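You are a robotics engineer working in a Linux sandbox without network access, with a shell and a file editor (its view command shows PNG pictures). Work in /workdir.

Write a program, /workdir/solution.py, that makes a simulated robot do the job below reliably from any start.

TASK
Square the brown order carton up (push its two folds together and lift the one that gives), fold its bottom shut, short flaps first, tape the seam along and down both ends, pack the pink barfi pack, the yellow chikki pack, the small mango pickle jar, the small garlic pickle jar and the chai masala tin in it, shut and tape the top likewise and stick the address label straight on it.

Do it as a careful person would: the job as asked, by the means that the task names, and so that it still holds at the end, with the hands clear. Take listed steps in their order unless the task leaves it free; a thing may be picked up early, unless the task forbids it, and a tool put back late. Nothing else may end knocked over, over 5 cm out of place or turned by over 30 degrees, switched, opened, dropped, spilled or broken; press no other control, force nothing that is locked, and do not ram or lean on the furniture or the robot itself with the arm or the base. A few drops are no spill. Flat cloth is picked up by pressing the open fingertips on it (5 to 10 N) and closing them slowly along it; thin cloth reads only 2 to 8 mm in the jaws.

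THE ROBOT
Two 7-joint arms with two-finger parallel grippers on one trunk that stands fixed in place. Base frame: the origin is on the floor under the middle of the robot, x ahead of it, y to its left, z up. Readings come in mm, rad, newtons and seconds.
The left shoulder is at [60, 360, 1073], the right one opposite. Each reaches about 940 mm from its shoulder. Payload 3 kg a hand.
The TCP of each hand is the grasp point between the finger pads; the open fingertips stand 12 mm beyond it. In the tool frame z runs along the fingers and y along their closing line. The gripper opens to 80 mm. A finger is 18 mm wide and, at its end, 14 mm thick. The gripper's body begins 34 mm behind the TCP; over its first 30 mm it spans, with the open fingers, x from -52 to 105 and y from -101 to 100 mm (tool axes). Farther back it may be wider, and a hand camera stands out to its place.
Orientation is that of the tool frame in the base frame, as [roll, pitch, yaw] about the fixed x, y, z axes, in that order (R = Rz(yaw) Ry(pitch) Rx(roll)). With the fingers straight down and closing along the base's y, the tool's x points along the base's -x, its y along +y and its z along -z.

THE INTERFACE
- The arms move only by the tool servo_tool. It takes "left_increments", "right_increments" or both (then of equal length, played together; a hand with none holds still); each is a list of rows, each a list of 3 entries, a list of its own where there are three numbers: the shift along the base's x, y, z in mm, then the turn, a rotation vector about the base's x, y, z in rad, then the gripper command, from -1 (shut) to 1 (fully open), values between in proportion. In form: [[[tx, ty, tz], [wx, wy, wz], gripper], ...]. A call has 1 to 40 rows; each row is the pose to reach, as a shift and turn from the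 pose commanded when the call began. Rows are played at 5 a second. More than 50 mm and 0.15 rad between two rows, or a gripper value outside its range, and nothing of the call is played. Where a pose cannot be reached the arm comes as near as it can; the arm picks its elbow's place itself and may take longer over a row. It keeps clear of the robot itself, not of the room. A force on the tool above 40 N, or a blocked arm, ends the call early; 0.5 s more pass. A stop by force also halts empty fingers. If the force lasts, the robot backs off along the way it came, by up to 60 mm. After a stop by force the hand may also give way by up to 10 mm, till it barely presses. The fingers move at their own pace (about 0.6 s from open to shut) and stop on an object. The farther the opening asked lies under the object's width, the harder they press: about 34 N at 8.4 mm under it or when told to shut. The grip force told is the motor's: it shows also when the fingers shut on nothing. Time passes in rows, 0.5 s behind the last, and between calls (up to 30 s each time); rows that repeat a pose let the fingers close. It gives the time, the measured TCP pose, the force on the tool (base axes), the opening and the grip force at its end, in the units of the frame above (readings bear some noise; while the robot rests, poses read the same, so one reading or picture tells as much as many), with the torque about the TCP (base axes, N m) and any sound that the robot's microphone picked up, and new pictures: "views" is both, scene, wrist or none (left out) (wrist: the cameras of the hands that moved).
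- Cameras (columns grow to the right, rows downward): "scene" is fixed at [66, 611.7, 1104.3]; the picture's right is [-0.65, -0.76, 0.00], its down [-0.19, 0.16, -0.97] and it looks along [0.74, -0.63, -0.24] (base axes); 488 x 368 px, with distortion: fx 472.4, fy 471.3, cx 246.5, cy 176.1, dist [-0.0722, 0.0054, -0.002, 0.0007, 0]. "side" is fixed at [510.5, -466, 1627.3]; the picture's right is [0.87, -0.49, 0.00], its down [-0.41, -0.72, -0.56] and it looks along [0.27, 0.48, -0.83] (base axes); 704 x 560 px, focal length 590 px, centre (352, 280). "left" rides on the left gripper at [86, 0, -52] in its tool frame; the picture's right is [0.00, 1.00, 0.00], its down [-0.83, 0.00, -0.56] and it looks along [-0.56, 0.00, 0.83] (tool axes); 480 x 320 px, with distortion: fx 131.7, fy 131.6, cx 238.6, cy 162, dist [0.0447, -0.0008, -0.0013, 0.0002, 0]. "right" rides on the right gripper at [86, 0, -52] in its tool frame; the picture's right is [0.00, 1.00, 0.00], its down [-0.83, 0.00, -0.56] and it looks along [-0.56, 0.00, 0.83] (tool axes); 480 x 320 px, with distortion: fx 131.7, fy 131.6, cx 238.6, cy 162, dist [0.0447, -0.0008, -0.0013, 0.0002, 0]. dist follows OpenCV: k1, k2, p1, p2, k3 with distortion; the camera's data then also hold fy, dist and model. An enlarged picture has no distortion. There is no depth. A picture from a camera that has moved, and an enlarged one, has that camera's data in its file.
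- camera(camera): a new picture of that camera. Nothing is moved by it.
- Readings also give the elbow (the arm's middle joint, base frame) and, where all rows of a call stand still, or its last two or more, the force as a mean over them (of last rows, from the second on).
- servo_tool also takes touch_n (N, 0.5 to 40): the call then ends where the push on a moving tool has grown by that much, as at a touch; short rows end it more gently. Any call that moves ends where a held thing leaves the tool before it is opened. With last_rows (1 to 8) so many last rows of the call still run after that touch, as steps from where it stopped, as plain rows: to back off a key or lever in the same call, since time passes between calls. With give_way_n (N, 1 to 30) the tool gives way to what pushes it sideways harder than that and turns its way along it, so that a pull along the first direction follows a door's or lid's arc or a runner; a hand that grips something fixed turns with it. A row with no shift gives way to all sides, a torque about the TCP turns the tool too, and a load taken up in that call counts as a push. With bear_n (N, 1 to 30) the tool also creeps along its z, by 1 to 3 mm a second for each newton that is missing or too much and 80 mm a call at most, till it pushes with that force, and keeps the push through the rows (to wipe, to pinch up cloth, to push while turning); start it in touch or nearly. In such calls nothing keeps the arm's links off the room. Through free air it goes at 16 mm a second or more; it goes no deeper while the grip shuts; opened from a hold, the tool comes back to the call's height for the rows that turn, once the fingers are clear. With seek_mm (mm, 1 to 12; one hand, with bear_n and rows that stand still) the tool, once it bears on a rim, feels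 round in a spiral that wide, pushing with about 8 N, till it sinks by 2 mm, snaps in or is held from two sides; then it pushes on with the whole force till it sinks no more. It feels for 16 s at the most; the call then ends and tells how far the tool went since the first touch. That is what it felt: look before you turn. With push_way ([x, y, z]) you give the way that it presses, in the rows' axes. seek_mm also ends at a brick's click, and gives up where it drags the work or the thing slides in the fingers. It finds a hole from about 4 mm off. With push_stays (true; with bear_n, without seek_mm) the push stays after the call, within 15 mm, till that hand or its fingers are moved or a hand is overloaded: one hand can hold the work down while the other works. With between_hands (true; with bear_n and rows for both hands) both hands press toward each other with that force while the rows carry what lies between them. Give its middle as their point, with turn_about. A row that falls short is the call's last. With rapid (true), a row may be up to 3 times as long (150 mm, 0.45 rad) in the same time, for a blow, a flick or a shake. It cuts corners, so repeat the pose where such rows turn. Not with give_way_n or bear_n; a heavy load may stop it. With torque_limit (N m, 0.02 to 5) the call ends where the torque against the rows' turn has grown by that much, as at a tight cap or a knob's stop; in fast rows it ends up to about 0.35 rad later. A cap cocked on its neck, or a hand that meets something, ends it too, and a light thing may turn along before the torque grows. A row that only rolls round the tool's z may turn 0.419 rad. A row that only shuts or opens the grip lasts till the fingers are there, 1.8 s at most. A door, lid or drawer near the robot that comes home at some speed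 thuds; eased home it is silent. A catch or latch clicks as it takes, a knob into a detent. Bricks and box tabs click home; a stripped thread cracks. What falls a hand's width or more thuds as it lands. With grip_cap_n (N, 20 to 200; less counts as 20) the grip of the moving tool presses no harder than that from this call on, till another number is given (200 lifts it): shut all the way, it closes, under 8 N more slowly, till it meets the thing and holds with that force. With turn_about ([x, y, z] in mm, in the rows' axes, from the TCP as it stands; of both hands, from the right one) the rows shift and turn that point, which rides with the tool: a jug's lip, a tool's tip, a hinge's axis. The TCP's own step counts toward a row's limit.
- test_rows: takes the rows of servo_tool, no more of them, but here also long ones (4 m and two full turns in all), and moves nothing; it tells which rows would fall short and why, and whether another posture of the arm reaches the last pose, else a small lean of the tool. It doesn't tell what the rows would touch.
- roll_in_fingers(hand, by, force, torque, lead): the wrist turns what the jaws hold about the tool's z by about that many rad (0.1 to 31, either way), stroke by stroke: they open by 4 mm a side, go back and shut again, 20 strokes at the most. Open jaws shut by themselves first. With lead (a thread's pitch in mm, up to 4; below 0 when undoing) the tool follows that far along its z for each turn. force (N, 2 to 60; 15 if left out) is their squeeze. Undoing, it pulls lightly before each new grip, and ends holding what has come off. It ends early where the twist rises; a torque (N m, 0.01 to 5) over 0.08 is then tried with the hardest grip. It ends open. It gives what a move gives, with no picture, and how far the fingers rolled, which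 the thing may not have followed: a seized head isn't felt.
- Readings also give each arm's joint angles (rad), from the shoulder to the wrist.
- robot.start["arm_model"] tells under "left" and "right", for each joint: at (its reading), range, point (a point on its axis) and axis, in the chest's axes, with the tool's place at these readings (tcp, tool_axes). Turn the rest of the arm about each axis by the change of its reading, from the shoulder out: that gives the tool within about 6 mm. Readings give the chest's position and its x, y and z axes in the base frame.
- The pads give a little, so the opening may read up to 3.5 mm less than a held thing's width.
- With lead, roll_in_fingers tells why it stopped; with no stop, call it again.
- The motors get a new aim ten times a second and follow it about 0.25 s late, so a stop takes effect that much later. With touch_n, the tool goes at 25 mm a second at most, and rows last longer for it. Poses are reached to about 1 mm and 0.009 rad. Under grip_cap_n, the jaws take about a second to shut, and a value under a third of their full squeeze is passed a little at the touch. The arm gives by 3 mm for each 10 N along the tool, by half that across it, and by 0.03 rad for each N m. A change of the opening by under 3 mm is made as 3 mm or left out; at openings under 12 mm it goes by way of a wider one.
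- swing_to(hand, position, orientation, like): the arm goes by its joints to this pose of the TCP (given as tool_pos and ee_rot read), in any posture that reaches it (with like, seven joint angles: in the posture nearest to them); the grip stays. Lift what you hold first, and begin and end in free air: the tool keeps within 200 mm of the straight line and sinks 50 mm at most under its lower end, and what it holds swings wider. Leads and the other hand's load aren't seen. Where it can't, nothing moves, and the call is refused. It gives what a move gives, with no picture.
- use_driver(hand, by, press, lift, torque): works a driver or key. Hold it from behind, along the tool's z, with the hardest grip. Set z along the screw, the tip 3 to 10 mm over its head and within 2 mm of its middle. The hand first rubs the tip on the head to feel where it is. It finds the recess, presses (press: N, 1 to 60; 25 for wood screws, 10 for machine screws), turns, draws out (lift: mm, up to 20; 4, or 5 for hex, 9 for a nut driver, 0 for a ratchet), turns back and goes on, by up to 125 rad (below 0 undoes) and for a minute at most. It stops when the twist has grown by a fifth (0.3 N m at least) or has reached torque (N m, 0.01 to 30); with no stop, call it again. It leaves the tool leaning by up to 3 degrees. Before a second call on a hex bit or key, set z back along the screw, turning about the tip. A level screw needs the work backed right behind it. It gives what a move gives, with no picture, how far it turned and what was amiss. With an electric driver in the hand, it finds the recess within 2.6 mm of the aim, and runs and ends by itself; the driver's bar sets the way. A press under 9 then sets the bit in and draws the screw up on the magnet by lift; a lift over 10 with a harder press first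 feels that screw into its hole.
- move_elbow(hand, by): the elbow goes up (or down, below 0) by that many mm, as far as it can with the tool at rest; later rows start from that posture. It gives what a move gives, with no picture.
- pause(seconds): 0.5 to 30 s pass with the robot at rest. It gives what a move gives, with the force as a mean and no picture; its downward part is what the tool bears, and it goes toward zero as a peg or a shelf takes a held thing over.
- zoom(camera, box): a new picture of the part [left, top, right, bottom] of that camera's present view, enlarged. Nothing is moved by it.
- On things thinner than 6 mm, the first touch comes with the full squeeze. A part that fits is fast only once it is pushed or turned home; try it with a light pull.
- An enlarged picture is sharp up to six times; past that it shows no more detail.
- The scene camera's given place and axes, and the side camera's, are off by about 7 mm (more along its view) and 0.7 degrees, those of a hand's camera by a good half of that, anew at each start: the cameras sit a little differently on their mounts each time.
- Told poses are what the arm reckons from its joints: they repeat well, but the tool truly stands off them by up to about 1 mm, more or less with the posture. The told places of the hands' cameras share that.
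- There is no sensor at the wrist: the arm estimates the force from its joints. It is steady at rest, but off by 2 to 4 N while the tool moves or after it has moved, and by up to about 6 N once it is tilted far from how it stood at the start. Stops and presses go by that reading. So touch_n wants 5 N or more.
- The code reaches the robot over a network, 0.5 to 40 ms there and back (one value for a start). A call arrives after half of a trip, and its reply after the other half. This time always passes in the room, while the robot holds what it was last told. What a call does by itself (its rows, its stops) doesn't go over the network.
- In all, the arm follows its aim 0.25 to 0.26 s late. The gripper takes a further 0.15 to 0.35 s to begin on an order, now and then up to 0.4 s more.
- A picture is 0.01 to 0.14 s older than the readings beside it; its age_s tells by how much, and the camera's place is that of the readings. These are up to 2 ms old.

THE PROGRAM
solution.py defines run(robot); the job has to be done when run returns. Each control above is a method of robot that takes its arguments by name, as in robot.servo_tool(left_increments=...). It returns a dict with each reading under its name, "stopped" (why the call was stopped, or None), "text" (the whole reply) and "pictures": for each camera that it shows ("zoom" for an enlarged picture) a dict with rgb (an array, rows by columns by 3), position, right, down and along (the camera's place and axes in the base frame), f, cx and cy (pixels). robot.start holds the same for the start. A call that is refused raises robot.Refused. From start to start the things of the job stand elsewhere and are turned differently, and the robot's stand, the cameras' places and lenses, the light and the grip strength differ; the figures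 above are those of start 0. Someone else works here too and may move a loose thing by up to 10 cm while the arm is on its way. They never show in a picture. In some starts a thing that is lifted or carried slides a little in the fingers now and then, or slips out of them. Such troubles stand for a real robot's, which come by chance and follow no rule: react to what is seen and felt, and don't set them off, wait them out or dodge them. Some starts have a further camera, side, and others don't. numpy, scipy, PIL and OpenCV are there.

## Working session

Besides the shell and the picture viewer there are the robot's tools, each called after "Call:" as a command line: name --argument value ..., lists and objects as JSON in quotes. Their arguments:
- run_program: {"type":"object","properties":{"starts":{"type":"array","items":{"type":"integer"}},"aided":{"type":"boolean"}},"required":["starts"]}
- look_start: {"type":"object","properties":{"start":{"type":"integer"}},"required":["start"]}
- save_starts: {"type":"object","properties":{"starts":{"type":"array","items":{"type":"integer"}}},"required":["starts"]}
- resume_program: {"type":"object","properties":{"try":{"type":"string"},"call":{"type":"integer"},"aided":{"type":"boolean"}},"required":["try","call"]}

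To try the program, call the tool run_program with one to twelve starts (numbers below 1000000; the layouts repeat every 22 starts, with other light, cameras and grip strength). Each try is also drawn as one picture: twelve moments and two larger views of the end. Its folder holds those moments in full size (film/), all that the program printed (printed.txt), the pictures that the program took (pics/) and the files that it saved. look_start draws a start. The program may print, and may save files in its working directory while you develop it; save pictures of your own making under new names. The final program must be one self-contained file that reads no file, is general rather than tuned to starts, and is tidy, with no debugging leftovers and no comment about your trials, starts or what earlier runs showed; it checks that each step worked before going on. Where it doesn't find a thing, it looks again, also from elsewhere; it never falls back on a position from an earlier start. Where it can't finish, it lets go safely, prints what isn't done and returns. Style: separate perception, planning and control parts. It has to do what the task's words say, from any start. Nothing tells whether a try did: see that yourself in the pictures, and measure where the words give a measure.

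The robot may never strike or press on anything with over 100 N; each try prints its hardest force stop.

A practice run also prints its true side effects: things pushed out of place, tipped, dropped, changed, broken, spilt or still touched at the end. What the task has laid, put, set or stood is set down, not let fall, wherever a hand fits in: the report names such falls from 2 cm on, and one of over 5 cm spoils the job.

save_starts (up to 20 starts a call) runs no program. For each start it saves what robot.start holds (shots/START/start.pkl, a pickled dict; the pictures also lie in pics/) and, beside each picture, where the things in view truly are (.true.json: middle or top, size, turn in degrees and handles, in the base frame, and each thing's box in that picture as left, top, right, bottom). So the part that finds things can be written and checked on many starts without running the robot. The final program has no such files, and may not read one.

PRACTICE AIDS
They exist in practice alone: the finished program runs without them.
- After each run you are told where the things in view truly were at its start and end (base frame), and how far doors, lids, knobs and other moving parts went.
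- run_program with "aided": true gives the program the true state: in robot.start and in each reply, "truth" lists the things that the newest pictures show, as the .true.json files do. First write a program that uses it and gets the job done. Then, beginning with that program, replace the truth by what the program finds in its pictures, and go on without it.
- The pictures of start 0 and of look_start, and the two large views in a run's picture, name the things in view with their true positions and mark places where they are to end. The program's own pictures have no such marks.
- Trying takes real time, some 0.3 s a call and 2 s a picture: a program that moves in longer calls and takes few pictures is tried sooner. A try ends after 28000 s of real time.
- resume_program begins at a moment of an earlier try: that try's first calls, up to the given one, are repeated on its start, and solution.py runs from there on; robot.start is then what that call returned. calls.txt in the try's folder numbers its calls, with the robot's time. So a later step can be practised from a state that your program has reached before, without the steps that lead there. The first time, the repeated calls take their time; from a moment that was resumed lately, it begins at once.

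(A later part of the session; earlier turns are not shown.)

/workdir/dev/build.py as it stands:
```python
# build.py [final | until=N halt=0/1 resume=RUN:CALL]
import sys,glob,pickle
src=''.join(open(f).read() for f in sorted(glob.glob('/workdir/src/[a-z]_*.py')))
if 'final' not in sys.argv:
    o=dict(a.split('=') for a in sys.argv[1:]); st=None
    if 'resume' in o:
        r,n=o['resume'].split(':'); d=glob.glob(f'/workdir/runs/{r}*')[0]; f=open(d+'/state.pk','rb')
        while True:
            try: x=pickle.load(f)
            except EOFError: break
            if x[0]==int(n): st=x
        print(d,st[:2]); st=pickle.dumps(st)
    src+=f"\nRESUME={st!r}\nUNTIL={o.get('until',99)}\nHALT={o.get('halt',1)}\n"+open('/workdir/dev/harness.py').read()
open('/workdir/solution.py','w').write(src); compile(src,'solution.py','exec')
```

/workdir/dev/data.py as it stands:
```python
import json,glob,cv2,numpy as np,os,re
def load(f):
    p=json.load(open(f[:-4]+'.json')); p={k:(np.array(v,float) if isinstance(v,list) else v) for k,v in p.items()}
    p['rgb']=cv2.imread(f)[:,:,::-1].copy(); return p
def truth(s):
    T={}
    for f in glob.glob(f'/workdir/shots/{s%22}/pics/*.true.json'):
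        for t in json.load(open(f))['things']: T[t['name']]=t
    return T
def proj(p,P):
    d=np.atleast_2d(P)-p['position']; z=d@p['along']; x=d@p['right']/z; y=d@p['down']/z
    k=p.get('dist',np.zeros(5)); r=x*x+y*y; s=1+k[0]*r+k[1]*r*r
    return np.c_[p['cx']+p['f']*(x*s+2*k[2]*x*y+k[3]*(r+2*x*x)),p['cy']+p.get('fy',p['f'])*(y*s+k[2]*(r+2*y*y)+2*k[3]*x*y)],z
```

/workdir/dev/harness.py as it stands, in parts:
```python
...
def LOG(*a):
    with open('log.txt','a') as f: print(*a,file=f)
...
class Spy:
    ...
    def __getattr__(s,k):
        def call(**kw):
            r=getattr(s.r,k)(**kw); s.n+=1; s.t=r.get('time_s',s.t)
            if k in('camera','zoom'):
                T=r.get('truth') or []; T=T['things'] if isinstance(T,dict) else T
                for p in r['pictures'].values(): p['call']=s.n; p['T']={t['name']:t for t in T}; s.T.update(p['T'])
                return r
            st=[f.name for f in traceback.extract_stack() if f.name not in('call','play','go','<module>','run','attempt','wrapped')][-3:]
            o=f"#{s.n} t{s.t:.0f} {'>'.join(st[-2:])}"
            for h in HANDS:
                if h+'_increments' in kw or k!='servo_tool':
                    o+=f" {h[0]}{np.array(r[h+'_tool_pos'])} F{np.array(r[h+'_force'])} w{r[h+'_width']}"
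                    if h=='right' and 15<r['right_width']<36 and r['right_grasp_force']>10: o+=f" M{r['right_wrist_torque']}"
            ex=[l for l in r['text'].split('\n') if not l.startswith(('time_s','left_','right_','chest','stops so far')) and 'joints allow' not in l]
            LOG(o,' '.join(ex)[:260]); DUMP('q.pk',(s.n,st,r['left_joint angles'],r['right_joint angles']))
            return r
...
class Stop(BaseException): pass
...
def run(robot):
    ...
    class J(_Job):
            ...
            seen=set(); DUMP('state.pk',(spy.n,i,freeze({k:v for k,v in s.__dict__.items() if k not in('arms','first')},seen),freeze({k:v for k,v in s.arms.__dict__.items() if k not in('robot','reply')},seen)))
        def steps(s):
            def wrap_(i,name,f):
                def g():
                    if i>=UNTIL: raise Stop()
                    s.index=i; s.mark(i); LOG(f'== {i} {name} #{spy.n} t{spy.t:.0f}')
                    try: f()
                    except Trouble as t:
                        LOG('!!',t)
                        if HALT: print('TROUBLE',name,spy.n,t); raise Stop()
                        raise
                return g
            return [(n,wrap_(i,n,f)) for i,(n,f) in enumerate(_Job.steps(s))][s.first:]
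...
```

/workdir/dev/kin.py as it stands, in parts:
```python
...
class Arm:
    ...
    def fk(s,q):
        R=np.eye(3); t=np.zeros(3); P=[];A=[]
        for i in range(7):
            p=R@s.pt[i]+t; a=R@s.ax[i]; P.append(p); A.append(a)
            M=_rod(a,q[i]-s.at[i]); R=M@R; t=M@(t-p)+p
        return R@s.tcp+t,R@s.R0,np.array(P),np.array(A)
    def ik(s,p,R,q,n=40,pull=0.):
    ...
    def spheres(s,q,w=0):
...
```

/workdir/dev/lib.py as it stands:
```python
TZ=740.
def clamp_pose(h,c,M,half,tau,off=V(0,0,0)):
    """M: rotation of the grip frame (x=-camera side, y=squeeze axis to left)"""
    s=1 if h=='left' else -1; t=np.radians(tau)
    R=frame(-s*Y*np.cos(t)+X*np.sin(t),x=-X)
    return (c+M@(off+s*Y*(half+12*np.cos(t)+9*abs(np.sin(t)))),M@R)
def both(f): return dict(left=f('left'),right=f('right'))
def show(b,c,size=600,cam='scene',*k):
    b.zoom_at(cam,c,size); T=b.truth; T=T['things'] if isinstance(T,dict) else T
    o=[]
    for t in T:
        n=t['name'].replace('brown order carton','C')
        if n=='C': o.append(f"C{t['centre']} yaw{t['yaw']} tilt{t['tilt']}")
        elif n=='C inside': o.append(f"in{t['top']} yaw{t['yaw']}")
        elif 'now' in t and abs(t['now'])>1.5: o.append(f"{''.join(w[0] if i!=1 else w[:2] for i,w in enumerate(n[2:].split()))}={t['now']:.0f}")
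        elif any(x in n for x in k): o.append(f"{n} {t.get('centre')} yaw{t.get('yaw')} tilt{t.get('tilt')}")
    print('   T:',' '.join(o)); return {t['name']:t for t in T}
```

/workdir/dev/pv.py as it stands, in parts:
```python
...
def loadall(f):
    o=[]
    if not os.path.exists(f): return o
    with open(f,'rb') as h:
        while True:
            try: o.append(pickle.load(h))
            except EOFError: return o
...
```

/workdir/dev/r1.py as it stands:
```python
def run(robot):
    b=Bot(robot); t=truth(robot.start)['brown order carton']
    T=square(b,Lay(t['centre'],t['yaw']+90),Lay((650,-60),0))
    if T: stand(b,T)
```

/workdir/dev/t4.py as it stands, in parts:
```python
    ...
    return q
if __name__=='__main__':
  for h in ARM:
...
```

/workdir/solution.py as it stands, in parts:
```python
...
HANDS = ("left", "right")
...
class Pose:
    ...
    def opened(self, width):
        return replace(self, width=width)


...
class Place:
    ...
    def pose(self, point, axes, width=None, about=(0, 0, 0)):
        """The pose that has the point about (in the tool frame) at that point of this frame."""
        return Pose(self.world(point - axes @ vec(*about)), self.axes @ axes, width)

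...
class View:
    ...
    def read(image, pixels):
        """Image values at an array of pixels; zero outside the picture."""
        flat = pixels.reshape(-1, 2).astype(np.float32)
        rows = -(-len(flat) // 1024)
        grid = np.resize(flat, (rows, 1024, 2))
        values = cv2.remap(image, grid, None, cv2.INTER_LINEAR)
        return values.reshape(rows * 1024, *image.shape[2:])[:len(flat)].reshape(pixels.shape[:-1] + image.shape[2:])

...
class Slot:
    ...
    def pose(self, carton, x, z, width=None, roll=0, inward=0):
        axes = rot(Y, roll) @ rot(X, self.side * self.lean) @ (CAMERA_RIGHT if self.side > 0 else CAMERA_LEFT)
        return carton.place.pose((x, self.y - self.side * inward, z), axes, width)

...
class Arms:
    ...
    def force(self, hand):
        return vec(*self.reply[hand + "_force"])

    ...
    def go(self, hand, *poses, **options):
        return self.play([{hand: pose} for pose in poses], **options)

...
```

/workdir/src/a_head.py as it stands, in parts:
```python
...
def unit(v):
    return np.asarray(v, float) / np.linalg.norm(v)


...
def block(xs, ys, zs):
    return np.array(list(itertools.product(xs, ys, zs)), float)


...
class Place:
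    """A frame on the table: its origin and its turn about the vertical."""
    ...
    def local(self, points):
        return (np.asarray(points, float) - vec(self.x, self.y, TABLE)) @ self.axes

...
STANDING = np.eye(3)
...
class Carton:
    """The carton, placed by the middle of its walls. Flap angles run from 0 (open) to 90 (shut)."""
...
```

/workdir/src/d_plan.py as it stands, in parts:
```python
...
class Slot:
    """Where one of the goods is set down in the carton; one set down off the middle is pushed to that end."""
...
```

```bash
cd /workdir; awk '/== 6/,0' runs/065_start11/log.txt | cut -c1-230 | grep -A200 'find_thing tape'
```

```text
  find_thing tape gun -> (696.2,-475.1,0.9) |  | pics [119, 122] 0.1s
#123 t335 travel>lift r[ 744.  -454.6  989.4] F[-0.6  0.5 -1.4] w80.0 
#124 t338 take_gun>travel r[ 696.1 -474.8  836.7] F[ 1.5 -0.1 -0.8] w51.9 
#125 t340 tape>take_gun r[ 696.8 -475.1  767.1] F[-1.2  1.1 -0.2] w51.9 
#126 t342 take_gun>grip r[ 696.2 -474.6  767.2] F[-2.2  0.4  3. ] w21.8 M[-0.18, 0.26, 0.02] 
#127 t345 tape>take_gun r[ 695.8 -474.6 1015.9] F[ 0.9  0.5 -6.1] w21.8 M[-0.13, 0.42, 0.06] 
#128 t350 tape>tape_far_end r[ 804.6 -268.6 1175.5] F[-0.9  0.7 -6.5] w21.8 M[0.19, 0.1, 0.03] 
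#129 t353 tape>tape_far_end r[ 895.7 -141.9 1044. ] F[-1.4  2.7 -4.5] w21.8 M[-0.08, 0.13, -0.18] 
#130 t355 tape_far_end>feel r[ 888.6 -139.4 1044.8] F[-0.5  1.9 -6.2] w21.8 M[0.06, -0.04, 0.08] 
#131 t356 tape_far_end>feel r[ 886.4 -138.4 1044.3] F[ 1.6 -0.1 -4.4] w21.8 M[-0.02, -0.12, 0.15] 
#132 t357 tape_far_end>feel r[ 884.  -138.3 1044.8] F[ 3.8 -0.7 -6.1] w21.8 M[0.07, -0.43, 0.24] 
#133 t358 tape_far_end>feel r[ 881.6 -137.9 1044.4] F[ 4.6  0.5 -5.8] w21.8 M[-0.15, -0.78, -0.09] heard: rip
#134 t361 tape_far_end>roll r[ 882.  -137.7 1085.8] F[ 3.6 -1.1 -7.5] w21.8 M[-0.12, -0.73, -0.07] heard: rip
#135 t366 tape_far_end>roll r[ 823.9 -115.8 1132.4] F[-1.3 -0.1 -6.4] w21.8 M[0.23, 0.02, 0.05] 
#136 t367 tape_seam>feel r[ 824.1 -116.2 1126.4] F[-2.1  1.6 -6.6] w21.8 M[0.16, 0.03, 0.0] 
#137 t368 tape_seam>feel r[ 824.6 -115.5 1125.3] F[-2.   0.1 -5.3] w21.8 M[0.15, 0.06, 0.0] 
#138 t369 tape_seam>feel r[ 824.2 -115.9 1125. ] F[-1.8  0.4 -0.3] w21.8 M[0.41, 0.19, -0.07] heard: rip
#139 t370 tape_seam>feel r[ 823.8 -115.8 1125.3] F[-1.4  0.1  2.1] w21.8 M[0.35, 0.21, -0.07] 
#140 t373 tape_seam>roll r[ 748.1  -88.4 1125.2] F[-0.1  0.9  2.5] w21.8 M[0.38, 0.28, -0.03] heard: rip, rip
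#141 t377 tape_seam>release_seam l[ 661.8  153.5 1022.3] F[ 0.9 -0.8 -1.5] w80.0 
#142 t378 release_seam>lift l[ 661.8  153.5 1022. ] F[ 1.1 -0.2 -0.9] w80.0 
#143 t386 tape_seam>roll r[ 499.6    3.2 1118. ] F[-0.1  0.5  7. ] w21.8 M[-0.31, -0.76, 0.01] heard: rip, rip, rip, rip
#144 t390 tape>tape_near_end l[718.4  -9.5 980. ] F[2.7 3.4 0.7] w80.0 
#145 t391 tape_near_end>hold_down l[717.7 -10.1 946.8] F[0.1 3.  0.4] w80.0 
#146 t393 hold_down>bear l[719.9 -10.  943.2] F[-1.8  3.4 24.8] w79.6 
#147 t401 tape_near_end>roll r[ 381.2   46.  1012.9] F[ 0.   2.3 -4.9] w21.8 M[0.15, 0.41, 0.09] 
#148 t403 tape_near_end>feel r[ 387.4   43.7 1012.4] F[-3.1  1.6 -5.4] w21.8 M[0.22, 0.54, -0.1] 
#149 t404 tape_near_end>feel r[ 388.5   43.8 1013. ] F[-5.4  2.  -6.5] w21.8 M[0.41, 0.52, -0.08] heard: rip
#150 t405 tape_near_end>feel r[ 389.2   43.5 1012.7] F[-6.5  3.6 -6. ] w21.8 M[0.49, 0.71, -0.06] 
#151 t406 tape_near_end>feel r[ 390.4   42.9 1012.7] F[-8.7  2.7 -6.3] w21.8 M[0.51, 0.87, -0.06] 
#152 t409 tape_near_end>roll r[390.6  43.3 964.9] F[-8.4  2.7 -6.6] w21.8 M[0.53, 0.71, 0.02] heard: rip
#153 t412 tape_near_end>roll r[ 420.3   32.1 1004.2] F[-5.4  3.4 -6.7] w21.8 M[0.31, 0.81, -0.22] 
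#154 t414 tape_near_end>roll r[ 444.4   23.  1025.8] F[-5.3  3.1 -6.2] w21.8 M[0.44, 0.92, -0.11] 
#155 t415 tape_near_end>roll r[ 457.5   18.5 1035.5] F[-7.2  1.9 -7.4] w21.8 M[0.54, 0.9, -0.22] heard: snap
#156 t419 tape_near_end>roll r[333.3  63.4 985.1] F[-1.9  0.4 -6.9] w21.8 M[0.43, 0.31, -0.06] 
#157 t423 tape>release_seam l[ 786.6  177.9 1022.1] F[0.7 1.1 0.6] w80.0 
#158 t424 release_seam>lift l[ 786.7  177.6 1022.1] F[0.7 1.  0. ] w80.0 
#159 t428 g>tape r[ 483.6    8.8 1195.6] F[-0.4  0.2 -5.6] w21.8 M[0.15, 0.35, 0.13] 
#160 t431 tape>put_gun_back r[ 650.2 -400.1 1099.8] F[ 0.5  0.1 -3.3] w21.8 M[-0.03, 0.51, 0.08] 
#161 t436 tape>put_gun_back r[ 696.4 -475.6  786.9] F[ 0.   0.6 -3.3] w21.8 M[0.0, 0.39, 0.09] 
#162 t437 tape>put_gun_back r[ 696.5 -474.9  767.2] F[ 0.5  1.4 -1.3] w21.8 M[-0.22, 0.48, 0.07] 
#163 t439 put_gun_back>grip r[ 697.  -475.8  767.2] F[ 1.4  0.4 -0.6] w51.9 
#164 t441 tape>put_gun_back r[ 696.4 -475.2  837.1] F[ 1.3 -0.5 -2.3] w51.9 
#165 t442 travel>lift l[ 787.2  178.1 1059.4] F[ 1.5  1.9 -1.4] w80.0 r[ 696.4 -475.  1059.6] F[ 0.7  2.4 -0.5] w51.9 
#166 t446 look>travel l[ 636.2   66.8 1111.9] F[1.  2.1 0.6] w80.0 r[ 688.4 -188.5 1111.2] F[-0.4  2.2 -0.9] w51.9 
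  find_carton  -> (669.2,-63.2,-20.7) skew90.3 [85.2 86.7 84.6 86.8] | C[639.0, -145.0, 876.0]y-20.0t90 in[669.0, -63.0, 921.0]y-20.0 fbof=90 bbof=90 lbof=90 rbof=90 bwa=90 lwa=90 rwa=90 | pics [167, 168] 0.6s
== 7 turn it upright #168 t446
  plan_work_place -> (665.0,-62.0,-24.0) 0.7s
#169 t452 quarter_turn>travel l[711.2  47.6 940.9] F[1.3 2.  2.7] w39.8 r[ 628.2 -173.2  941.1] F[-2.4  2.1  0.2] w39.8 
#170 t454 turn_upright>quarter_turn l[707.7  37.6 870.6] F[0.6 2.4 0. ] w39.8 r[ 631.7 -164.2  870.6] F[-0.4  2.  -0.3] w39.8 
#171 t456 turn_upright>quarter_turn l[706.7  31.8 871.1] F[ 5.9 10.9  0. ] w39.8 r[ 635.7 -156.5  871.4] F[ -6.3 -10.2  -0.1] w39.8 
#172 t463 turn_upright>quarter_turn l[702.2  33.1 875.5] F[ 5.9 13.8 -0.2] w39.8 r[ 626.6 -153.4  875.1] F[-5.2 -9.7 -2.5] w39.8 
#173 t464 turn_upright>quarter_turn l[702.3  34.  863.5] F[ 5.4 14.7  0. ] w39.8 r[ 626.8 -152.5  863.9] F[ -5.2 -10.2   1.2] w39.8 
#174 t467 turn_upright>quarter_turn l[707.2  48.9 933.9] F[1.9 1.6 0.1] w39.8 r[ 618.2 -169.5  933.7] F[ 1.1  2.8 -4. ] w39.8 
#175 t468 travel>lift l[ 707.6   49.3 1060.2] F[2.  3.5 1.3] w39.8 r[ 618.9 -170.1 1060.2] F[-2.   1.7 -1.3] w39.8 
#176 t475 look>travel l[ 635.5   65.9 1165.6] F[ 1.   2.5 -2.3] w39.8 r[ 688.7 -191.6 1165.5] F[ 0.5  1.5 -0.1] w39.8 
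  find_carton  -> (668.3,-62.1,-22.5) skew90.4 [87.3 89.9 87.7 89.6] | C[635.0, -143.0, 863.0]y67.0t90 in[709.0, -79.0, 864.0]y67.0 lwa=90 lbof=90 fbof=90 bwa=90 bbof=90 | pics [177, 178] 0.4s
#179 t481 quarter_turn>travel l[679.1  61.7 935. ] F[2.8 1.3 0.6] w39.8 r[ 588.4 -156.3  934.3] F[-1.8  1.5 -1.6] w39.8 
#180 t483 turn_upright>quarter_turn l[674.7  52.6 863.7] F[ 1.7  3.1 -1.9] w39.8 r[ 592.5 -147.1  863.9] F[-2.3  1.3 -2.7] w39.8 
#181 t485 turn_upright>quarter_turn l[672.7  46.2 864. ] F[ 5.2 14.3  2.5] w39.8 r[ 597.1 -140.3  864.2] F[-4.3 -9.7  1.9] w40.2 
#182 t491 turn_upright>quarter_turn l[707.1  30.8 843.6] F[ 7.1 13.   0.7] w39.8 r[ 626.7 -153.6  842.6] F[ -6.7 -10.2  -2.2] w40.2 
#183 t493 turn_upright>quarter_turn l[707.   30.6 831.6] F[ 6.5 10.9  0.1] w39.8 r[ 626.3 -154.   830.9] F[-5.9 -9.8 -0.4] w40.2 
#184 t495 turn_upright>quarter_turn l[713.5  46.3 902.2] F[1.2 3.1 1.5] w39.8 r[ 617.4 -169.7  902. ] F[-0.9  0.4 -0.3] w39.8 
#185 t497 travel>lift l[ 713.6   46.  1060. ] F[ 0.6  1.  -2.3] w39.8 r[ 617.6 -170.  1060.2] F[-0.4  2.1 -0.3] w39.8 
#186 t504 look>travel l[ 633.9   65.3 1111.5] F[-1.4  0.8 -0.5] w39.8 r[ 686.6 -190.1 1111.2] F[ 0.4  0.3 -1.2] w39.8 
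  find_carton  -> (665.1,-61.4,-24.2) skew89.6 [1.1 1.9 2.7 0.7] | C[630.0, -141.0, 792.0]y156.0t90 in[666.0, -62.0, 748.0]y156.0 bwa=90 rwa=90 lwa=90 rbof=90 | pics [187, 188] 0.5s
== 8 pack the goods #188 t504
#189 t506 rest>travel r[ 521.  -380.1 1080. ] F[0.7 2.6 0.5] w39.8 
== 8 take #189
#190 t511 locate>travel l[696.9 228.4 906.7] F[-0.9 -0.3  0. ] w39.8 
  find_thing chai masala tin -> (762.2,227.1,0.0) | [763.0, 227.0, 761.0]y-79.0t0 | pics [191] 0.0s
  plan_grasp -> [(762.2,227.1,0.0) -180 0 0] 0.0s
#192 t512 pick>travel l[762.6 227.3 835.8] F[ 1.4  0.4 -1.1] w75.7 
#193 t514 take>pick l[762.8 227.3 775.7] F[-0.6 -0.4 -0.5] w75.7 
#194 t517 pick>grip l[762.8 227.4 775.6] F[-0.7 -0.4 -0.7] w53.0 
#195 t518 take>pick l[762.3 227.2 835.6] F[ 0.9  0.7 -1.6] w53.0 
#196 t520 travel>lift l[762.3 227.5 989.1] F[ 0.7  1.4 -2.2] w53.0 
#197 t522 set_in>travel l[656.6 -81.3 990.1] F[1.3 0.9 0.7] w53.0 
#198 t527 pack>set_in l[637.4 -81.3 794.8] F[ 0.9  1.8 -0.3] w53.0 
#199 t528 pack>set_in l[637.9 -81.4 783. ] F[-0.1  0.7  0.1] w53.0 
#200 t530 set_in>grip l[638.  -81.4 783. ] F[-0.2  1.2 -0.1] w65.9 
#201 t531 set_in>push_to_end l[637.4 -81.1 806.6] F[-0.9  2.1 -1.4] w65.9 
#202 t536 push_to_end>grip l[637.5 -81.2 806.8] F[-1.2  1.5 -0.7] w0.0 
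#203 t538 set_in>push_to_end l[ 682.6 -105.8  808.1] F[0.4 1.2 0.6] w0.0 the left forearm leant on something, up to 43 N hardest press of base, trunk or arm so far: 42 N stopped in row 9 (left hand): the arm was blocked (forearm o
!! stopped in row 9 (left hand): the arm was blocked (forearm on something outside); the commanded pose is now the measured one
== end #203 t538
```

```bash
cd /workdir; ls runs/065_start11/film; cat dev/kin.py; python3 dev/mont.py 065_start11 2 700 film 11,12,13; ls dev; python3 - <<'E'
import sys; sys.path.insert(0,'/workdir/dev')
from pv import *
for x in loadall('/workdir/runs/065_start11/q.pk')[-7:]: print(x)
E
```

```text
00_0s.png
01_19s.png
02_46s.png
03_66s.png
04_113s.png
05_136s.png
06_195s.png
07_250s.png
08_313s.png
09_369s.png
10_463s.png
11_538s.png
RESUME=None
exec(open('/workdir/dev/base.py').read())
_S=pickle.load(open('/workdir/shots/0/start.pkl','rb'))
def _rod(a,t):
    K=np.array([[0,-a[2],a[1]],[a[2],0,-a[0]],[-a[1],a[0],0]]); return np.eye(3)+np.sin(t)*K+(1-np.cos(t))*K@K
class Arm:
    def __init__(s,h):
        m=_S['arm_model'][h]; s.h=h; c=V(0,0,1073)
        s.at=np.array(m['at']); s.lim=np.array(m['range']); s.pt=np.array(m['point'])+c; s.ax=np.array([unit(a) for a in m['axis']])
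        s.tcp=np.array(m['tcp'])+c; s.R0=np.array(m['tool_axes']).T; u,_,v=np.linalg.svd(s.R0); s.R0=u@v
    def fk(s,q):
        R=np.eye(3); t=np.zeros(3); P=[];A=[]
        for i in range(7):
            p=R@s.pt[i]+t; a=R@s.ax[i]; P.append(p); A.append(a)
            M=_rod(a,q[i]-s.at[i]); R=M@R; t=M@(t-p)+p
        return R@s.tcp+t,R@s.R0,np.array(P),np.array(A)
    def ik(s,p,R,q,n=40,pull=0.):
        q=np.array(q,float); mid=s.lim.mean(1); half=(s.lim[:,1]-s.lim[:,0])/2
        for it in range(n):
            t,M,P,A=s.fk(q); e=np.r_[(p-t)/300,rv(R@M.T)]
            if np.linalg.norm(e)<1e-4 and (it>0 or not pull): break
            J=np.vstack([np.cross(A,t-P).T/300,A.T]); x=(q-mid)/half
            w=1/(1+(np.abs(x)>.8)*30*(np.abs(x)-.8)**1*5); Jw=J*w
            G=Jw.T@np.linalg.inv(Jw@J.T+1e-4*np.eye(6)); d=G@e
            if pull and it<n-6: d+=(np.eye(7)-np.linalg.pinv(J)@J)@(-pull*x**5)
            d*=min(1,.3/np.abs(d).max()); q=np.clip(q+d,s.lim[:,0],s.lim[:,1])
        t,M,_,_=s.fk(q); return q,np.linalg.norm(np.r_[p-t,300*rv(R@M.T)])
    def margin(s,q): return np.minimum(q-s.lim[:,0],s.lim[:,1]-q)
    def sols(s,p,R,n=30,seed=0):
        rg=np.random.default_rng(seed); o=[]
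        for k in range(n):
            q,e=s.ik(p,R,s.at if k==0 else rg.uniform(s.lim[:,0],s.lim[:,1])*V(.5,.7,.6,1,1,1,1),60)
            if e<1: o.append(q)
        return o
    def spheres(s,q,w=0):
        t,M,P,A=s.fk(q); S=[]
        def seg(a,b,r,n):
            for k in np.linspace(0,1,n): S.append((*(a+(b-a)*k),r))
        sg=-1 if s.h=='left' else 1; W=P[4]; f=unit(A[4]*np.sign(A[4]@(W-P[3]))); c=sg*A[5]
        seg(P[0],P[2],65,5); seg(P[3]-A[3]*50,P[3]+A[3]*50,62,3); seg(W-f*384,W-f*240,60,3)
        seg(W-f*220+c*45,W-f*130+c*80,42,3); seg(W-f*100+c*82,W+c*78,42,4); seg(W+c*40,W-c*5,48,2)
        z=M[:,2]; seg(W,t-z*210,46,3); seg(t-z*265,t-z*150,45,4)
        return np.array(S),hand_pts(w)@M.T+t
def _box(x,y,h,d=12):
    g=[np.linspace(a,b,max(2,int(np.ceil((b-a)/d))+1)) for a,b in(x,y,h)]
    G=np.array(np.meshgrid(*g,indexing='ij')).reshape(3,-1).T
    k=np.zeros(len(G),bool)
    for i,(a,b) in enumerate((x,y,h)): k|=(G[:,i]==a)|(G[:,i]==b)
    return G[k]*V(1,1,-1)
_H=np.vstack([_box((-19,19),(-100,100),(34,108)),_box((-52,-29),(-17,17),(44,80)),[(x,y,-h) for x,h in((100,51),(113,70),(93,84),(80,64),(60,78),(40,88)) for y in(-12,12)],_box((-20,20),(-88,-40),(112,150),20),_box((-6,6),(44,103),(108,126),20),
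   [(44*np.cos(a),44*np.sin(a),-h) for a in np.arange(16)*np.pi/8 for h in(110,130,150)]])
def finger_pts(w):
    return np.array([(x,s*(w/2+y),-h) for s in(-1,1) for x in(-9,9) for y,h in((0,-12),(14,-12),(0,6),(14,6),(20,15),(26,25),(26,34))],float)
def hand_pts(w): return np.vstack([finger_pts(w),_H])
ARM={h:Arm(h) for h in('left','right')}
def boxdist(pts,c,R,half):
    d=np.abs((pts[:,:3]-c)@R)-half
    o=np.linalg.norm(np.maximum(d,0),axis=1)+np.minimum(d.max(1),0)
    return o-(pts[:,3] if pts.shape[1]>3 else 0)
TABLE=(V(950,0,690),np.eye(3),V(402,700,50))
def track(h,q,way,step=25,turn=.12,pull=.02):
    a=ARM[h]; p0,R0,_,_=a.fk(q); Q=[]; worst=0
    for p,R in way:
        d=rv(R@R0.T); m=max(1,int(np.ceil(max(np.linalg.norm(p-p0)/step,np.linalg.norm(d)/turn))))
        for k in range(1,m+1):
            q,e=a.ik(p0+(p-p0)*k/m,Rot.from_rotvec(d*k/m).as_matrix()@R0,q,15,pull); worst=max(worst,e); Q.append(q)
        p0,R0=p,R
    return np.array(Q),worst
base.py
build.py
col.py
data.py
e1.py
e10.py
e11.py
e12.py
e13.py
e14.py
e15.py
e16.py
e17.py
e18.py
e19.py
e2.py
e20.py
e21.py
e22.py
e23.py
e24.py
e25.py
e26.py
e27.py
e28.py
e29.py
e3.py
e4.py
e5.py
e6.py
e7.py
e8.py
e9.py
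ed.py
g1.py
g2.py
harness.py
kin.py
lay.py
lib.py
mk.sh
mont.py
p1.py
plantest.py
pv.py
q1.py
q2.py
q3.py
q4.py
q5.py
r1.py
s1.py
sq.py
t1.py
t2.py
t3.py
t4.py
t5.py
t6.py
t7.py
t8.py
v1.py
v2.py
v3.py
viz.py
(197, ['pack', 'set_in', 'travel'], [0.586, 0.702, 0.072, 1.244, -0.045, 1.199, -1.342], [-1.056, -0.456, 0.922, 2.321, 0.396, 1.14, -1.934])
(198, ['g', 'pack', 'set_in'], [0.614, 0.915, 0.047, 1.4, -0.047, 0.833, -1.325], [-1.054, -0.456, 0.922, 2.321, 0.396, 1.14, -1.934])
(199, ['g', 'pack', 'set_in'], [0.614, 0.939, 0.049, 1.388, -0.049, 0.817, -1.325], [-1.054, -0.456, 0.922, 2.321, 0.396, 1.14, -1.934])
(200, ['pack', 'set_in', 'grip'], [0.616, 0.939, 0.047, 1.388, -0.047, 0.817, -1.316], [-1.054, -0.456, 0.922, 2.321, 0.396, 1.14, -1.934])
(201, ['pack', 'set_in', 'push_to_end'], [0.613, 0.892, 0.051, 1.408, -0.049, 0.845, -1.316], [-1.054, -0.456, 0.922, 2.321, 0.396, 1.14, -1.934])
(202, ['set_in', 'push_to_end', 'grip'], [0.613, 0.892, 0.051, 1.408, -0.049, 0.845, -1.316], [-1.054, -0.456, 0.922, 2.321, 0.396, 1.14, -1.934])
(203, ['pack', 'set_in', 'push_to_end'], [0.641, 0.942, 0.007, 1.4, -0.108, 0.527, -1.271], [-1.054, -0.454, 0.922, 2.321, 0.396, 1.14, -1.932])Traceback (most recent call last):
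  File "/workdir/dev/mont.py", line 10, in <module>
    if len(sys.argv)>5: fs=[fs[int(i)] for i in sys.argv[5].split(',')]
                            ~~^^^^^^^^
IndexError: list index out of range
```

View /workdir/runs/065_start11/film/11_538s.png

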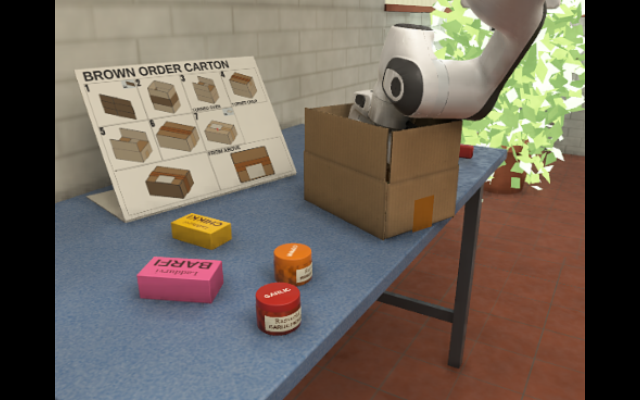

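```bash
cd /workdir/dev; grep -l "roll\|push" e2*.py | head -20; for f in e24 e25; do echo "--- $f"; tail -n +1 $f.py | cut -c1-220 | head -50; done
```

```text
e22.py
e24.py
e25.py
--- e24
def run(robot):
    b=Bot(robot)
    def rep(tag):
        x=C.T@(b.pos('right')+b.R('right')@V(-190,-33,-2)-c); t=b.last['text']
        print(tag,x,'F',C.T@b.F('right'),'Ty %.2f'%(C.T@b.last['right_wrist_torque'])[1],'w',b.last['right_width'],t[t.find('heard'):][:30] if 'heard' in t else '')
    def mv(*W,step=5,hold=2,**kw): b.nosync=True; b.go(right=[gun(*w) for w in W],step=step,hold=hold,quiet=True,**kw); rep(W[-1]); b.nosync=False
    b.go(left=(None,None,1),hold=6,bear_n=25,push_stays=True)
    b.go(right=[gun(150,40,85),gun(144,-55,70)],quiet=True)
    for x in(140,130,124): mv((x,-55,70),step=3)
    for z in(-40,-25,-10): mv((124,z,70))
    mv((127,-4,70),(133,4,72),(131,12,75),(123,15,80),(116,14,85))
    mv((116,9,85),step=3); mv((116,7.5,85),step=3)
    mv((35,7.5,85),step=8)
    if b.last['right_width']>23: return
    l=b.cmd['left'][0]
    b.go(left=[(l+V(0,0,20),),P((-90,60,60),DOWN),P((-70,200,100),DOWN)],step=15,quiet=True)
    mv((0,6,115),(-115,5,120),step=8)
    R=rot(Z,-20)@rot(Y,-45)@rot(Z,-180)@DOWN
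    b.go(left=[(V(720,150,1050),RL),(V(870,30,980),R)],quiet=True); p=b.cam('left'); b.zoom_at('left',V(783,-117,890),200,p)
    b.go(left=[(V(720,150,1050),RL),P((60,45,50),RL),P((60,45,14),RL)],step=25,quiet=True)
    b.go(left=(None,None,1),hold=6,bear_n=25,push_stays=True)
    mv((-122,7,130),(-131,5,140),(-136,-2,155),(-134,-8,160))
    mv((-128,-10,160),step=3)
    for z in(-30,-50,-75): mv((-128,z,160))
    look(b,-120,-30,'scene',size=250)
    for a in(145,140,135,130):
        mv((-130,-75,a))
        if 'snap' in b.last['text']: break
    mv((-170,-75,150),(-190,-20,160),step=10); look(b,-120,-30,'scene',size=250)
--- e25
def run(robot):
    b=Bot(robot)
    def rep(tag):
        x=C.T@(b.pos('right')+b.R('right')@V(-190,-33,-2)-c); t=b.last['text']
        print(tag,x,'F',C.T@b.F('right'),'Ty %.2f'%(C.T@b.last['right_wrist_torque'])[1],'w',b.last['right_width'],t[t.find('heard'):][:30] if 'heard' in t else '')
    def mv(*W,step=5,hold=2,**kw): b.nosync=True; b.go(right=[gun(*w) for w in W],step=step,hold=hold,quiet=True,**kw); rep(W[-1]); b.nosync=False
    R=rot(X,-25)@RL
    b.go(left=[P((20,200,100),R),P((30,60,50),R),P((30,60,17),R)],step=25,quiet=True)
    b.go(left=(None,None,1),hold=6,bear_n=25,push_stays=True,push_way=[0,0,-1]); print(b.last['left_joint angles'],b.last['left_elbow'])
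    mv((-122,8,130),(-131,7,140),(-136,0,155),(-135,-12,160))
    for x in(-131,-128): mv((x,-12,160),step=3)
    for z in(-30,-55,-78): mv((-128,z,160))
    look(b,-120,-30,'scene',size=250)
    for a in(145,140,135,130):
        mv((-128,-78,a))
        if 'snap' in b.last['text']: break
    mv((-170,-75,150),(-190,-20,160),step=10); look(b,-120,-30,'scene',size=250)
```

```bash
cd /workdir/dev; for f in e21 e22; do echo "--- $f"; cut -c1-240 $f.py | head -50; done; grep -n "def P\b\|def P(" -A3 base.py lib.py r1.py 2>/dev/null | head; grep -n "^RL\|RR=" *.py | head -5
```

```text
--- e21
def run(robot):
    b=Bot(robot); C=rot(Z,-22); c0=V(688,-75,0); c1=V(680,-70,0); a0=270; g=V(0,0,38); half=88.5
    K=np.array([(x,0,z) for x in(-123.5,123.5) for z in(-53.5,136.5)])
    def pose(h,k,hf,up):
        M=rot(Y,a0+90*k); c=c0+(c1-c0)*k; c=V(c[0],c[1],TZ+up-(K@M.T)[:,2].min())
        return clamp_pose(h,c+C@M@g,C@rot(Y,90*k),hf,0)+(0,)
    b.go(**both(lambda h:[pose(h,0,half+35,70)]),hold=2)
    b.go(**both(lambda h:[pose(h,0,half+15,0)]),step=15); print(b.last['left_joint angles'],b.last['right_joint angles'])
    b.go(**both(lambda h:[pose(h,0,half+15,0)]),hold=4)
    for d in(2,-2,-6.5): b.go(**both(lambda h:[pose(h,0,half+d,0)]),step=3,hold=2)
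    for ks in([0,.1,.2],[.3,.4,.5],[.6],[.7],[.8],[.9,1]):
        b.go(**both(lambda h:[pose(h,k,half-6.5,12) for k in ks]),step=12,turn=.09,hold=1)
        if b.last['stopped']: break
    show(b,V(*c1[:2],850))
--- e22
c=V(675,-50,740); C=rot(Z,-15)
P=lambda p,R,g=None:(c+C@V(*p),C@R,g)
G=lambda w:w/40-1
def things(b,cam='side'):
    b.zoom_at(cam,c+V(0,0,80),400); T=truth({'truth':b.truth})
    print('   ',[(n[:12],(C.T@(V(*t['centre'])-c)).round().tolist(),t['yaw'],t['tilt']) for n,t in T.items() if 'centre' in t and 'now' not in t and np.linalg.norm(V(*t['centre'])-c)<160])
def put(b,p,yaw,w,hgt,side,x,push):
    """side: +1 camera to the left"""
    R=rot(Z,yaw)@DOWN; deep=min(18,hgt*.5); p=V(p[0],p[1],740+hgt-deep+12)
    b.go(left=[(V(p[0],p[1],1000),R,G(min(80,w+22))),(p+V(0,0,50),R)],quiet=True); b.go(left=(p,),step=15,quiet=True)
    b.grip('left',-1,grip_cap_n=20)
    Rc=RL if side>0 else RR; z=7+hgt-deep+12; y=-27*side
    b.go(left=[(V(p[0],p[1],990),),P((x,y,250),Rc)],quiet=True)
    b.go(left=P((x,y,z+15),Rc),step=12,hold=1)
    b.go(left=P((x,y,z),Rc),step=4,hold=2)
    b.grip('left',G(w+12),quiet=True)
    if push:
        s=np.sign(x); Rr=rot(Y,s*15)@Rc
        b.go(left=[P((x,y,z+deep+6),Rc)],step=10,quiet=True); b.grip('left',-1,quiet=True)
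        b.go(left=[P((-s*29,y,z+deep+6),Rr),P((-s*29,y,z+2),Rr)],step=8,hold=1)
        b.go(left=[P((-s*5,y,z),Rc),P((x,y,z),Rc)],step=6,hold=1)
        b.go(left=[P((x,y,z),Rc,G(ww)) for ww in np.linspace(12,2*(push-31),6)],hold=2)
        b.go(left=[P((x*.5,y,z+5),Rc,G(30))],step=6,quiet=True)
    b.go(left=P((x*.5,y,230),Rc),step=20,quiet=True); b.cam('left'); things(b)
def run(robot):
    b=Bot(robot); C0=rot(Z,-22); c0=V(680,-70,0)
    off={'left':V(0,0,15),'right':V(0,0,3.5)}
    def pose(h,cc,CC,hf,up):
        p,R=clamp_pose(h,V(cc[0],cc[1],740+53.5+38+up),CC@rot(Y,90),hf,0); return (p+off[h],R,0)
    cc=c-V(9,-5,0)
    b.go(**both(lambda h:[pose(h,c0,C0,82,12),pose(h,cc,C,82,12),pose(h,cc,C,82,0)]),step=6,hold=1)
    b.go(**both(lambda h:[pose(h,cc,C,96,0),pose(h,cc,C,120,10),pose(h,cc,C,125,90)]),step=10,quiet=True)
    b.go(left=(V(680,200,1020),DOWN),right=(V(600,-400,1050),DOWN),quiet=True); things(b); show(b,c+V(0,0,80),400)
    put(b,V(820,323,0)-rot(Z,4)@V(0,0,0),4,55,36,1,17,63)
e2.py:6:    RL=C@rot(Z,-90)@DOWN; RR=C@rot(Z,90)@DOWN
e3.py:5:    RL=C@rot(Z,-90)@DOWN; RR=C@rot(Z,90)@DOWN
e7.py:5:    RL=C@rot(Z,-90)@DOWN; RR=C@rot(Z,90)@DOWN
p1.py:8:RL=rot(Z,-90)@DOWN; RR=rot(Z,90)@DOWN
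sq.py:3:RL=C@rot(Z,-90)@DOWN; RR=C@rot(Z,90)@DOWN
```

```bash
cd /workdir/dev; python3 - <<'E'
s=open('build.py').read()
s=s.replace("if x[0]==int(n): st=x","if x[0]==int(n) or 'exp' in o and x[0]<int(n): st=x")
s=s.replace("print(d,st[:2]); st=pickle.dumps(st)","print(d,st[:2]); st=pickle.dumps((int(n),)+st[1:])")
s=s.replace("open('/workdir/solution.py','w')","    if 'exp' in o: src+=open('/workdir/dev/'+o['exp']+'.py').read()\nopen('/workdir/solution.py','w')")
open('build.py','w').write(s)
s=open('harness.py').read()
s=s.replace("        def steps(s):\n","        def steps(s):\n            if 'experiment' in globals():\n                s.arms.aim={h:s.arms.pose(h) for h in HANDS}; s.index=s.first; experiment(s); raise Stop()\n")
s=s.replace("""w{r[h+'_width']}\"""","""w{r[h+'_width']}\"+(f" g{r[h+'_grasp_force']}" if 'grip' in st else '')""")
open('harness.py','w').write(s)
E
cat > x1.py <<'E'
def experiment(j):
    a=j.arms; thing,slot=j.packing[0]; c=j.carton
    a.aim['left']=a.aim['left'].opened(0)
    for roll,x in((10,26),(12,27)):
        a.go('left',slot.pose(c,x,70,roll=-roll),step=8,hold=1)
        for z in range(61,42,-3):
            LOG(roll,z)
            try: a.go('left',slot.pose(c,x,z,roll=-roll),step=3,hold=2)
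            except Trouble: break
            if 'leant' in a.reply['text'] or a.force('left')[2]>8: break
        a.go('left',slot.pose(c,x,70,roll=-roll),step=8)
E
python3 build.py resume=065_start11:202 exp=x1
```

```text
/workdir/runs/065_start11 (189, 8)
```

Call:
resume_program --try "065_start11" --call 202 --aided true

```text
start 11: the program ran to its end; ended at 547 s after 9 calls; force stops 0; side effects: none; picture: runs/066_start11/film.png
truly, at the start (base frame, mm): brown order carton middle [696.0, 47.0, 742.0], turned -92.0 degrees; pink barfi pack middle [760.0, 356.0, 758.0], turned 24.0 degrees; brown order carton inside top [651.0, 49.0, 828.0], turned -92.0 degrees; yellow chikki pack middle [857.0, 216.0, 755.0], turned 0.0 degrees; small mango pickle jar middle [651.0, 247.0, 761.0], turned -72.0 degrees; small garlic pickle jar middle [603.0, 350.0, 761.0], turned -116.0 degrees; chai masala tin middle [763.0, 227.0, 761.0], turned -79.0 degrees; address label middle [799.0, -324.0, 815.0], turned -89.0 degrees; brown order carton back wall middle [689.0, -122.0, 752.0], turned to 178.0 degrees (shut 90.0, open 0.0); brown order carton back bottom flap middle [595.0, -118.0, 752.0], turned to 0.0 degrees (shut 90.0, open 0.0); brown order carton right bottom flap middle [597.0, -154.0, 745.0], turned to -0.0 degrees (shut 90.0, open 0.0); brown order carton back top flap middle [782.0, -126.0, 752.0], turned to 0.0 degrees (shut 90.0, open 0.0); brown order carton left bottom flap middle [607.0, 86.0, 749.0], turned to 0.0 degrees (shut 90.0, open 0.0); brown order carton front bottom flap middle [602.0, 51.0, 742.0], turned to 0.0 degrees (shut 90.0, open 0.0); brown order carton left wall middle [697.0, 82.0, 749.0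], turned to 2.0 degrees (shut 90.0, open 0.0); label feeder middle [825.0, -323.0, 777.0], turned -89.0 degrees
truly, at the end (base frame, mm): brown order carton middle [630.0, -141.0, 792.0], turned 156.0 degrees; pink barfi pack middle [760.0, 356.0, 758.0], turned 24.0 degrees; brown order carton inside top [665.0, -62.0, 748.0], turned 156.0 degrees; yellow chikki pack middle [857.0, 216.0, 755.0], turned 0.0 degrees; small mango pickle jar middle [651.0, 247.0, 761.0], turned -72.0 degrees; small garlic pickle jar middle [603.0, 350.0, 761.0], turned -116.0 degrees; chai masala tin middle [639.0, -81.0, 767.0], turned -13.0 degrees; address label middle [799.0, -324.0, 815.0], turned -89.0 degrees; brown order carton front bottom flap middle [647.0, -102.0, 742.0], turned to 90.1 degrees (shut 90.0, open 0.0); brown order carton left bottom flap middle [737.0, -94.0, 746.0], turned to 89.8 degrees (shut 90.0, open 0.0); brown order carton front top flap middle [630.0, -141.0, 886.0], turned to -0.1 degrees (shut 90.0, open 0.0); brown order carton left wall middle [776.0, -112.0, 792.0], turned to 89.7 degrees (shut 90.0, open 0.0); brown order carton back bottom flap middle [682.0, -22.0, 742.0], turned to 90.1 degrees (shut 90.0, open 0.0); brown order carton back wall middle [700.0, 18.0, 792.0], turned to 90.3 degrees (shut 90.0, open 0.0); brown order carton left top flap middle [776.0, -112.0, 882.0], turned to 0.0 degrees (shut 90.0, open 0.0); brown order carton back top flap middle [700.0, 17.0, 886.0], turned to 1.1 degrees (shut 90.0, open 0.0)
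truly, parts that move: brown order carton back wall turns from 90 (shut) to 0 (open) degrees: 178 at the start, 47.3 to 178 on the way, 90.3 at the end; brown order carton back bottom flap turns from 90 (shut) to 0 (open) degrees: 0 at the start, -0.1 to 90.3 on the way, 90.1 at the end; brown order carton right bottom flap turns from 90 (shut) to 0 (open) degrees: -0 at the start, -0 to 116.5 on the way, 89.8 at the end; brown order carton back top flap turns from 90 (shut) to 0 (open) degrees: 0 at the start, -0.6 to 6.1 on the way, 1.1 at the end; brown order carton left bottom flap turns from 90 (shut) to 0 (open) degrees: 0 at the start, 0 to 116.2 on the way, 89.8 at the end; brown order carton front bottom flap turns from 90 (shut) to 0 (open) degrees: 0 at the start, -0.2 to 90.3 on the way, 90.1 at the end; brown order carton left wall turns from 90 (shut) to 0 (open) degrees: 2 at the start, 2 to 132.7 on the way, 89.7 at the end; brown order carton front top flap turns from 90 (shut) to 0 (open) degrees: 0 at the start, -0.1 to 4.5 on the way, -0.1 at the end
```

```bash
cd /workdir; cut -c1-200 $(ls -d runs/* | tail -1)/log.txt
```

```text
#203 t538 steps>experiment l[677.1 -99.  809.6] F[ 0.9  0.8 -0.1] w0.0 
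10 61
#204 t539 steps>experiment l[677.1 -99.  800.9] F[0.4 3.3 0.2] w0.0 
10 58
#205 t540 steps>experiment l[677.1 -98.9 798.1] F[1.3 3.1 0.4] w0.0 
10 55
#206 t542 steps>experiment l[677.3 -99.2 795.5] F[-0.9  1.2 -1.2] w0.0 the left forearm leant on something, up to 5 N
#207 t542 steps>experiment l[677.  -98.6 810.3] F[-0.6  1.3  0.1] w0.0 the left forearm leant on something, up to 5 N
#208 t543 steps>experiment l[678.  -99.2 810.1] F[ 1.2  1.1 -2.9] w0.0 
12 61
#209 t545 steps>experiment l[677.7 -99.2 801.1] F[ 1.6 -0.2  0.8] w0.0 
12 58
#210 t546 steps>experiment l[678.  -99.7 799.1] F[0.6 0.5 1.4] w0.0 the left forearm leant on something, up to 5 N
#211 t547 steps>experiment l[677.8 -99.  809.6] F[ 2.   0.9 -0.3] w0.0 the left forearm leant on something, up to 5 N
== end #211 t547
```

```bash
cd /workdir/dev; cat > k1.py <<'E'
import numpy as np
K={}; exec(open('kin.py').read(),K)
from pv import *
A=K['ARM']['left']
c=Carton(Place(665.5,-62,-24),STANDING,lower=90)
def rep(q,c=c):
    t,M,P,Ax=A.fk(q); W=P[4]; f=unit(Ax[4]*np.sign(Ax[4]@(W-P[3]))); cc=-Ax[5]
    L=lambda p:c.place.local(p)
    print('tcp',L(t),'W',L(W),'f',f@c.place.axes*100,'c',cc@c.place.axes*100)
    S,H=A.spheres(q)
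    out=[]
    for name,pts in dict(near=block([-121.7],np.linspace(-81,81,41),[186]),left=block(np.linspace(-116,116,59),[86.7],[189.5]),right=block(np.linspace(-116,116,59),[-86.7],[189.5])).items():
        d=np.linalg.norm(L(S[:,:3])[:,None]-pts,axis=2)-S[:,3:]; i,j=np.unravel_index(d.argmin(),d.shape); out.append(f"{name} {d.min():.0f} s{i} at{pts[j][:2]}")
    print('    ',out)
if __name__=='__main__':
  for x in loadall('/workdir/runs/066_start11/q.pk'):
    if x[0] in(206,210): rep(np.array(x[2]))
  for x in loadall('/workdir/runs/065_start11/q.pk'):
    if x[0] in(199,): rep(np.array(x[2])); q=np.array(x[2])
  for s,x,z in((Slot(17,-1),17,37),(Slot(0,1),0,31.5),(Slot(0,-1),0,31.5),(Slot(0,1),17,31.5),(Slot(0,1),-17,31.5),(Slot(0,-1,20),0,41.5),(Slot(0,1,20),0,41.5)):
    p=s.pose(c,x,z); q0=q.copy(); 
    if s.side>0: q0[6]+=np.pi
    qq,e=A.ik(p.point,p.axes,q0,60); print(s,x,z,round(e,1),qq); rep(qq)
E
python3 k1.py
```

```text
tcp [ 25.7 -29.4  55.7] W [-94.   -4.3 244.3] f [ 71.8 -17.4 -67.4] c [-28.  -95.9  -5. ]
     ['near 11 s18 at[-121.7  -44.6]', 'left 54 s19 at[-92.   86.7]', 'right 10 s17 at[-116.   -86.7]']
tcp [ 26.8 -28.3  59.2] W [-98.5  -2.3 244.1] f [ 70.8 -16.9 -68.5] c [-28.6 -95.6  -5.9]
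     ['near 9 s18 at[-121.7  -40.5]', 'left 53 s19 at[-96.   86.7]', 'right 9 s17 at[-116.   -86.7]']
tcp [-17.2 -29.2  42.9] W [-101.8   -6.2  250. ] f [ 70.4 -18.8 -68.5] c [-25.5 -96.7   0.4]
     ['near 17 s18 at[-121.7  -44.6]', 'left 59 s19 at[-100.    86.7]', 'right 13 s26 at[-16.  -86.7]']
Slot(x=17, side=-1, lean=0) 17 37 0.0 [ 0.6  1.1  0.   1.1 -0.   0.9 -1.3]
tcp [ 17.  -29.5  37. ] W [-68.3  -8.2 244. ] f [ 77.3 -19.3 -60.5] c [-24.2 -97.   -0. ]
     ['near 25 s18 at[-121.7  -48.6]', 'left 57 s19 at[-68.   86.7]', 'right 12 s26 at[ 16.  -86.7]']
Slot(x=0, side=1, lean=0) 0 31.5 0.0 [ 0.5  1.   0.1  1.3 -0.1  0.8  1.8]
tcp [-0.  29.5 31.5] W [-85.9  48.5 238.5] f [ 71.6 -15.9 -68. ] c [-21.7 -97.6  -0. ]
     ['near 11 s18 at[-121.7    8.1]', 'left 11 s19 at[-84.   86.7]', 'right 35 s17 at[-104.   -86.7]']
Slot(x=0, side=-1, lean=0) 0 31.5 0.0 [ 0.6  1.   0.   1.3 -0.   0.9 -1.3]
tcp [ -0.  -29.5  31.5] W [-85.1  -7.6 238.5] f [ 73.1 -18.8 -65.6] c [-25.  -96.8  -0. ]
     ['near 11 s18 at[-121.7  -44.6]', 'left 54 s19 at[-84.   86.7]', 'right 7 s17 at[-104.   -86.7]']
Slot(x=0, side=1, lean=0) 17 31.5 0.0 [ 0.5  1.   0.1  1.2 -0.1  0.9  1.8]
tcp [17.  29.5 31.5] W [-69.   48.2 238.5] f [ 75.3 -16.4 -63.7] c [-21.3 -97.7  -0. ]
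     ['near 21 s18 at[-121.7    8.1]', 'left 11 s19 at[-68.   86.7]', 'right 34 s17 at[-84.  -86.7]']
Slot(x=0, side=1, lean=0) -17 31.5 0.0 [ 0.5  0.9  0.1  1.4 -0.1  0.8  1.8]
tcp [-17.   29.5  31.5] W [-102.8   48.7  238.5] f [ 68.1 -15.3 -71.6] c [-22.  -97.6  -0. ]
     ['near 5 s18 at[-121.7    8.1]', 'left 11 s19 at[-100.    86.7]', 'right 35 s17 at[-116.   -86.7]']
Slot(x=0, side=-1, lean=20) 0 41.5 0.0 [ 0.4  1.   0.3  1.3  0.2  0.8 -1.6]
tcp [ -0.  -47.7  41.5] W [-87.9  24.6 235.4] f [ 70.  -25.7 -66.6] c [ -1.9 -94.   34.2]
     ['near 11 s19 at[-121.7   28.3]', 'left 24 s19 at[-88.   86.7]', 'right 40 s17 at[-88.  -86.7]']
Slot(x=0, side=1, lean=20) 0 41.5 0.0 [ 0.8  1.  -0.3  1.3 -0.1  0.9  1.9]
tcp [-0.  47.7 41.5] W [-84.2   0.8 244.7] f [ 77.3  -1.9 -63.4] c [-29.  -89.9 -32.7]
     ['near -6 s17 at[-121.7  -68.8]', 'left 46 s26 at[ 0.  86.7]', 'right -8 s17 at[-108.   -86.7]']
```

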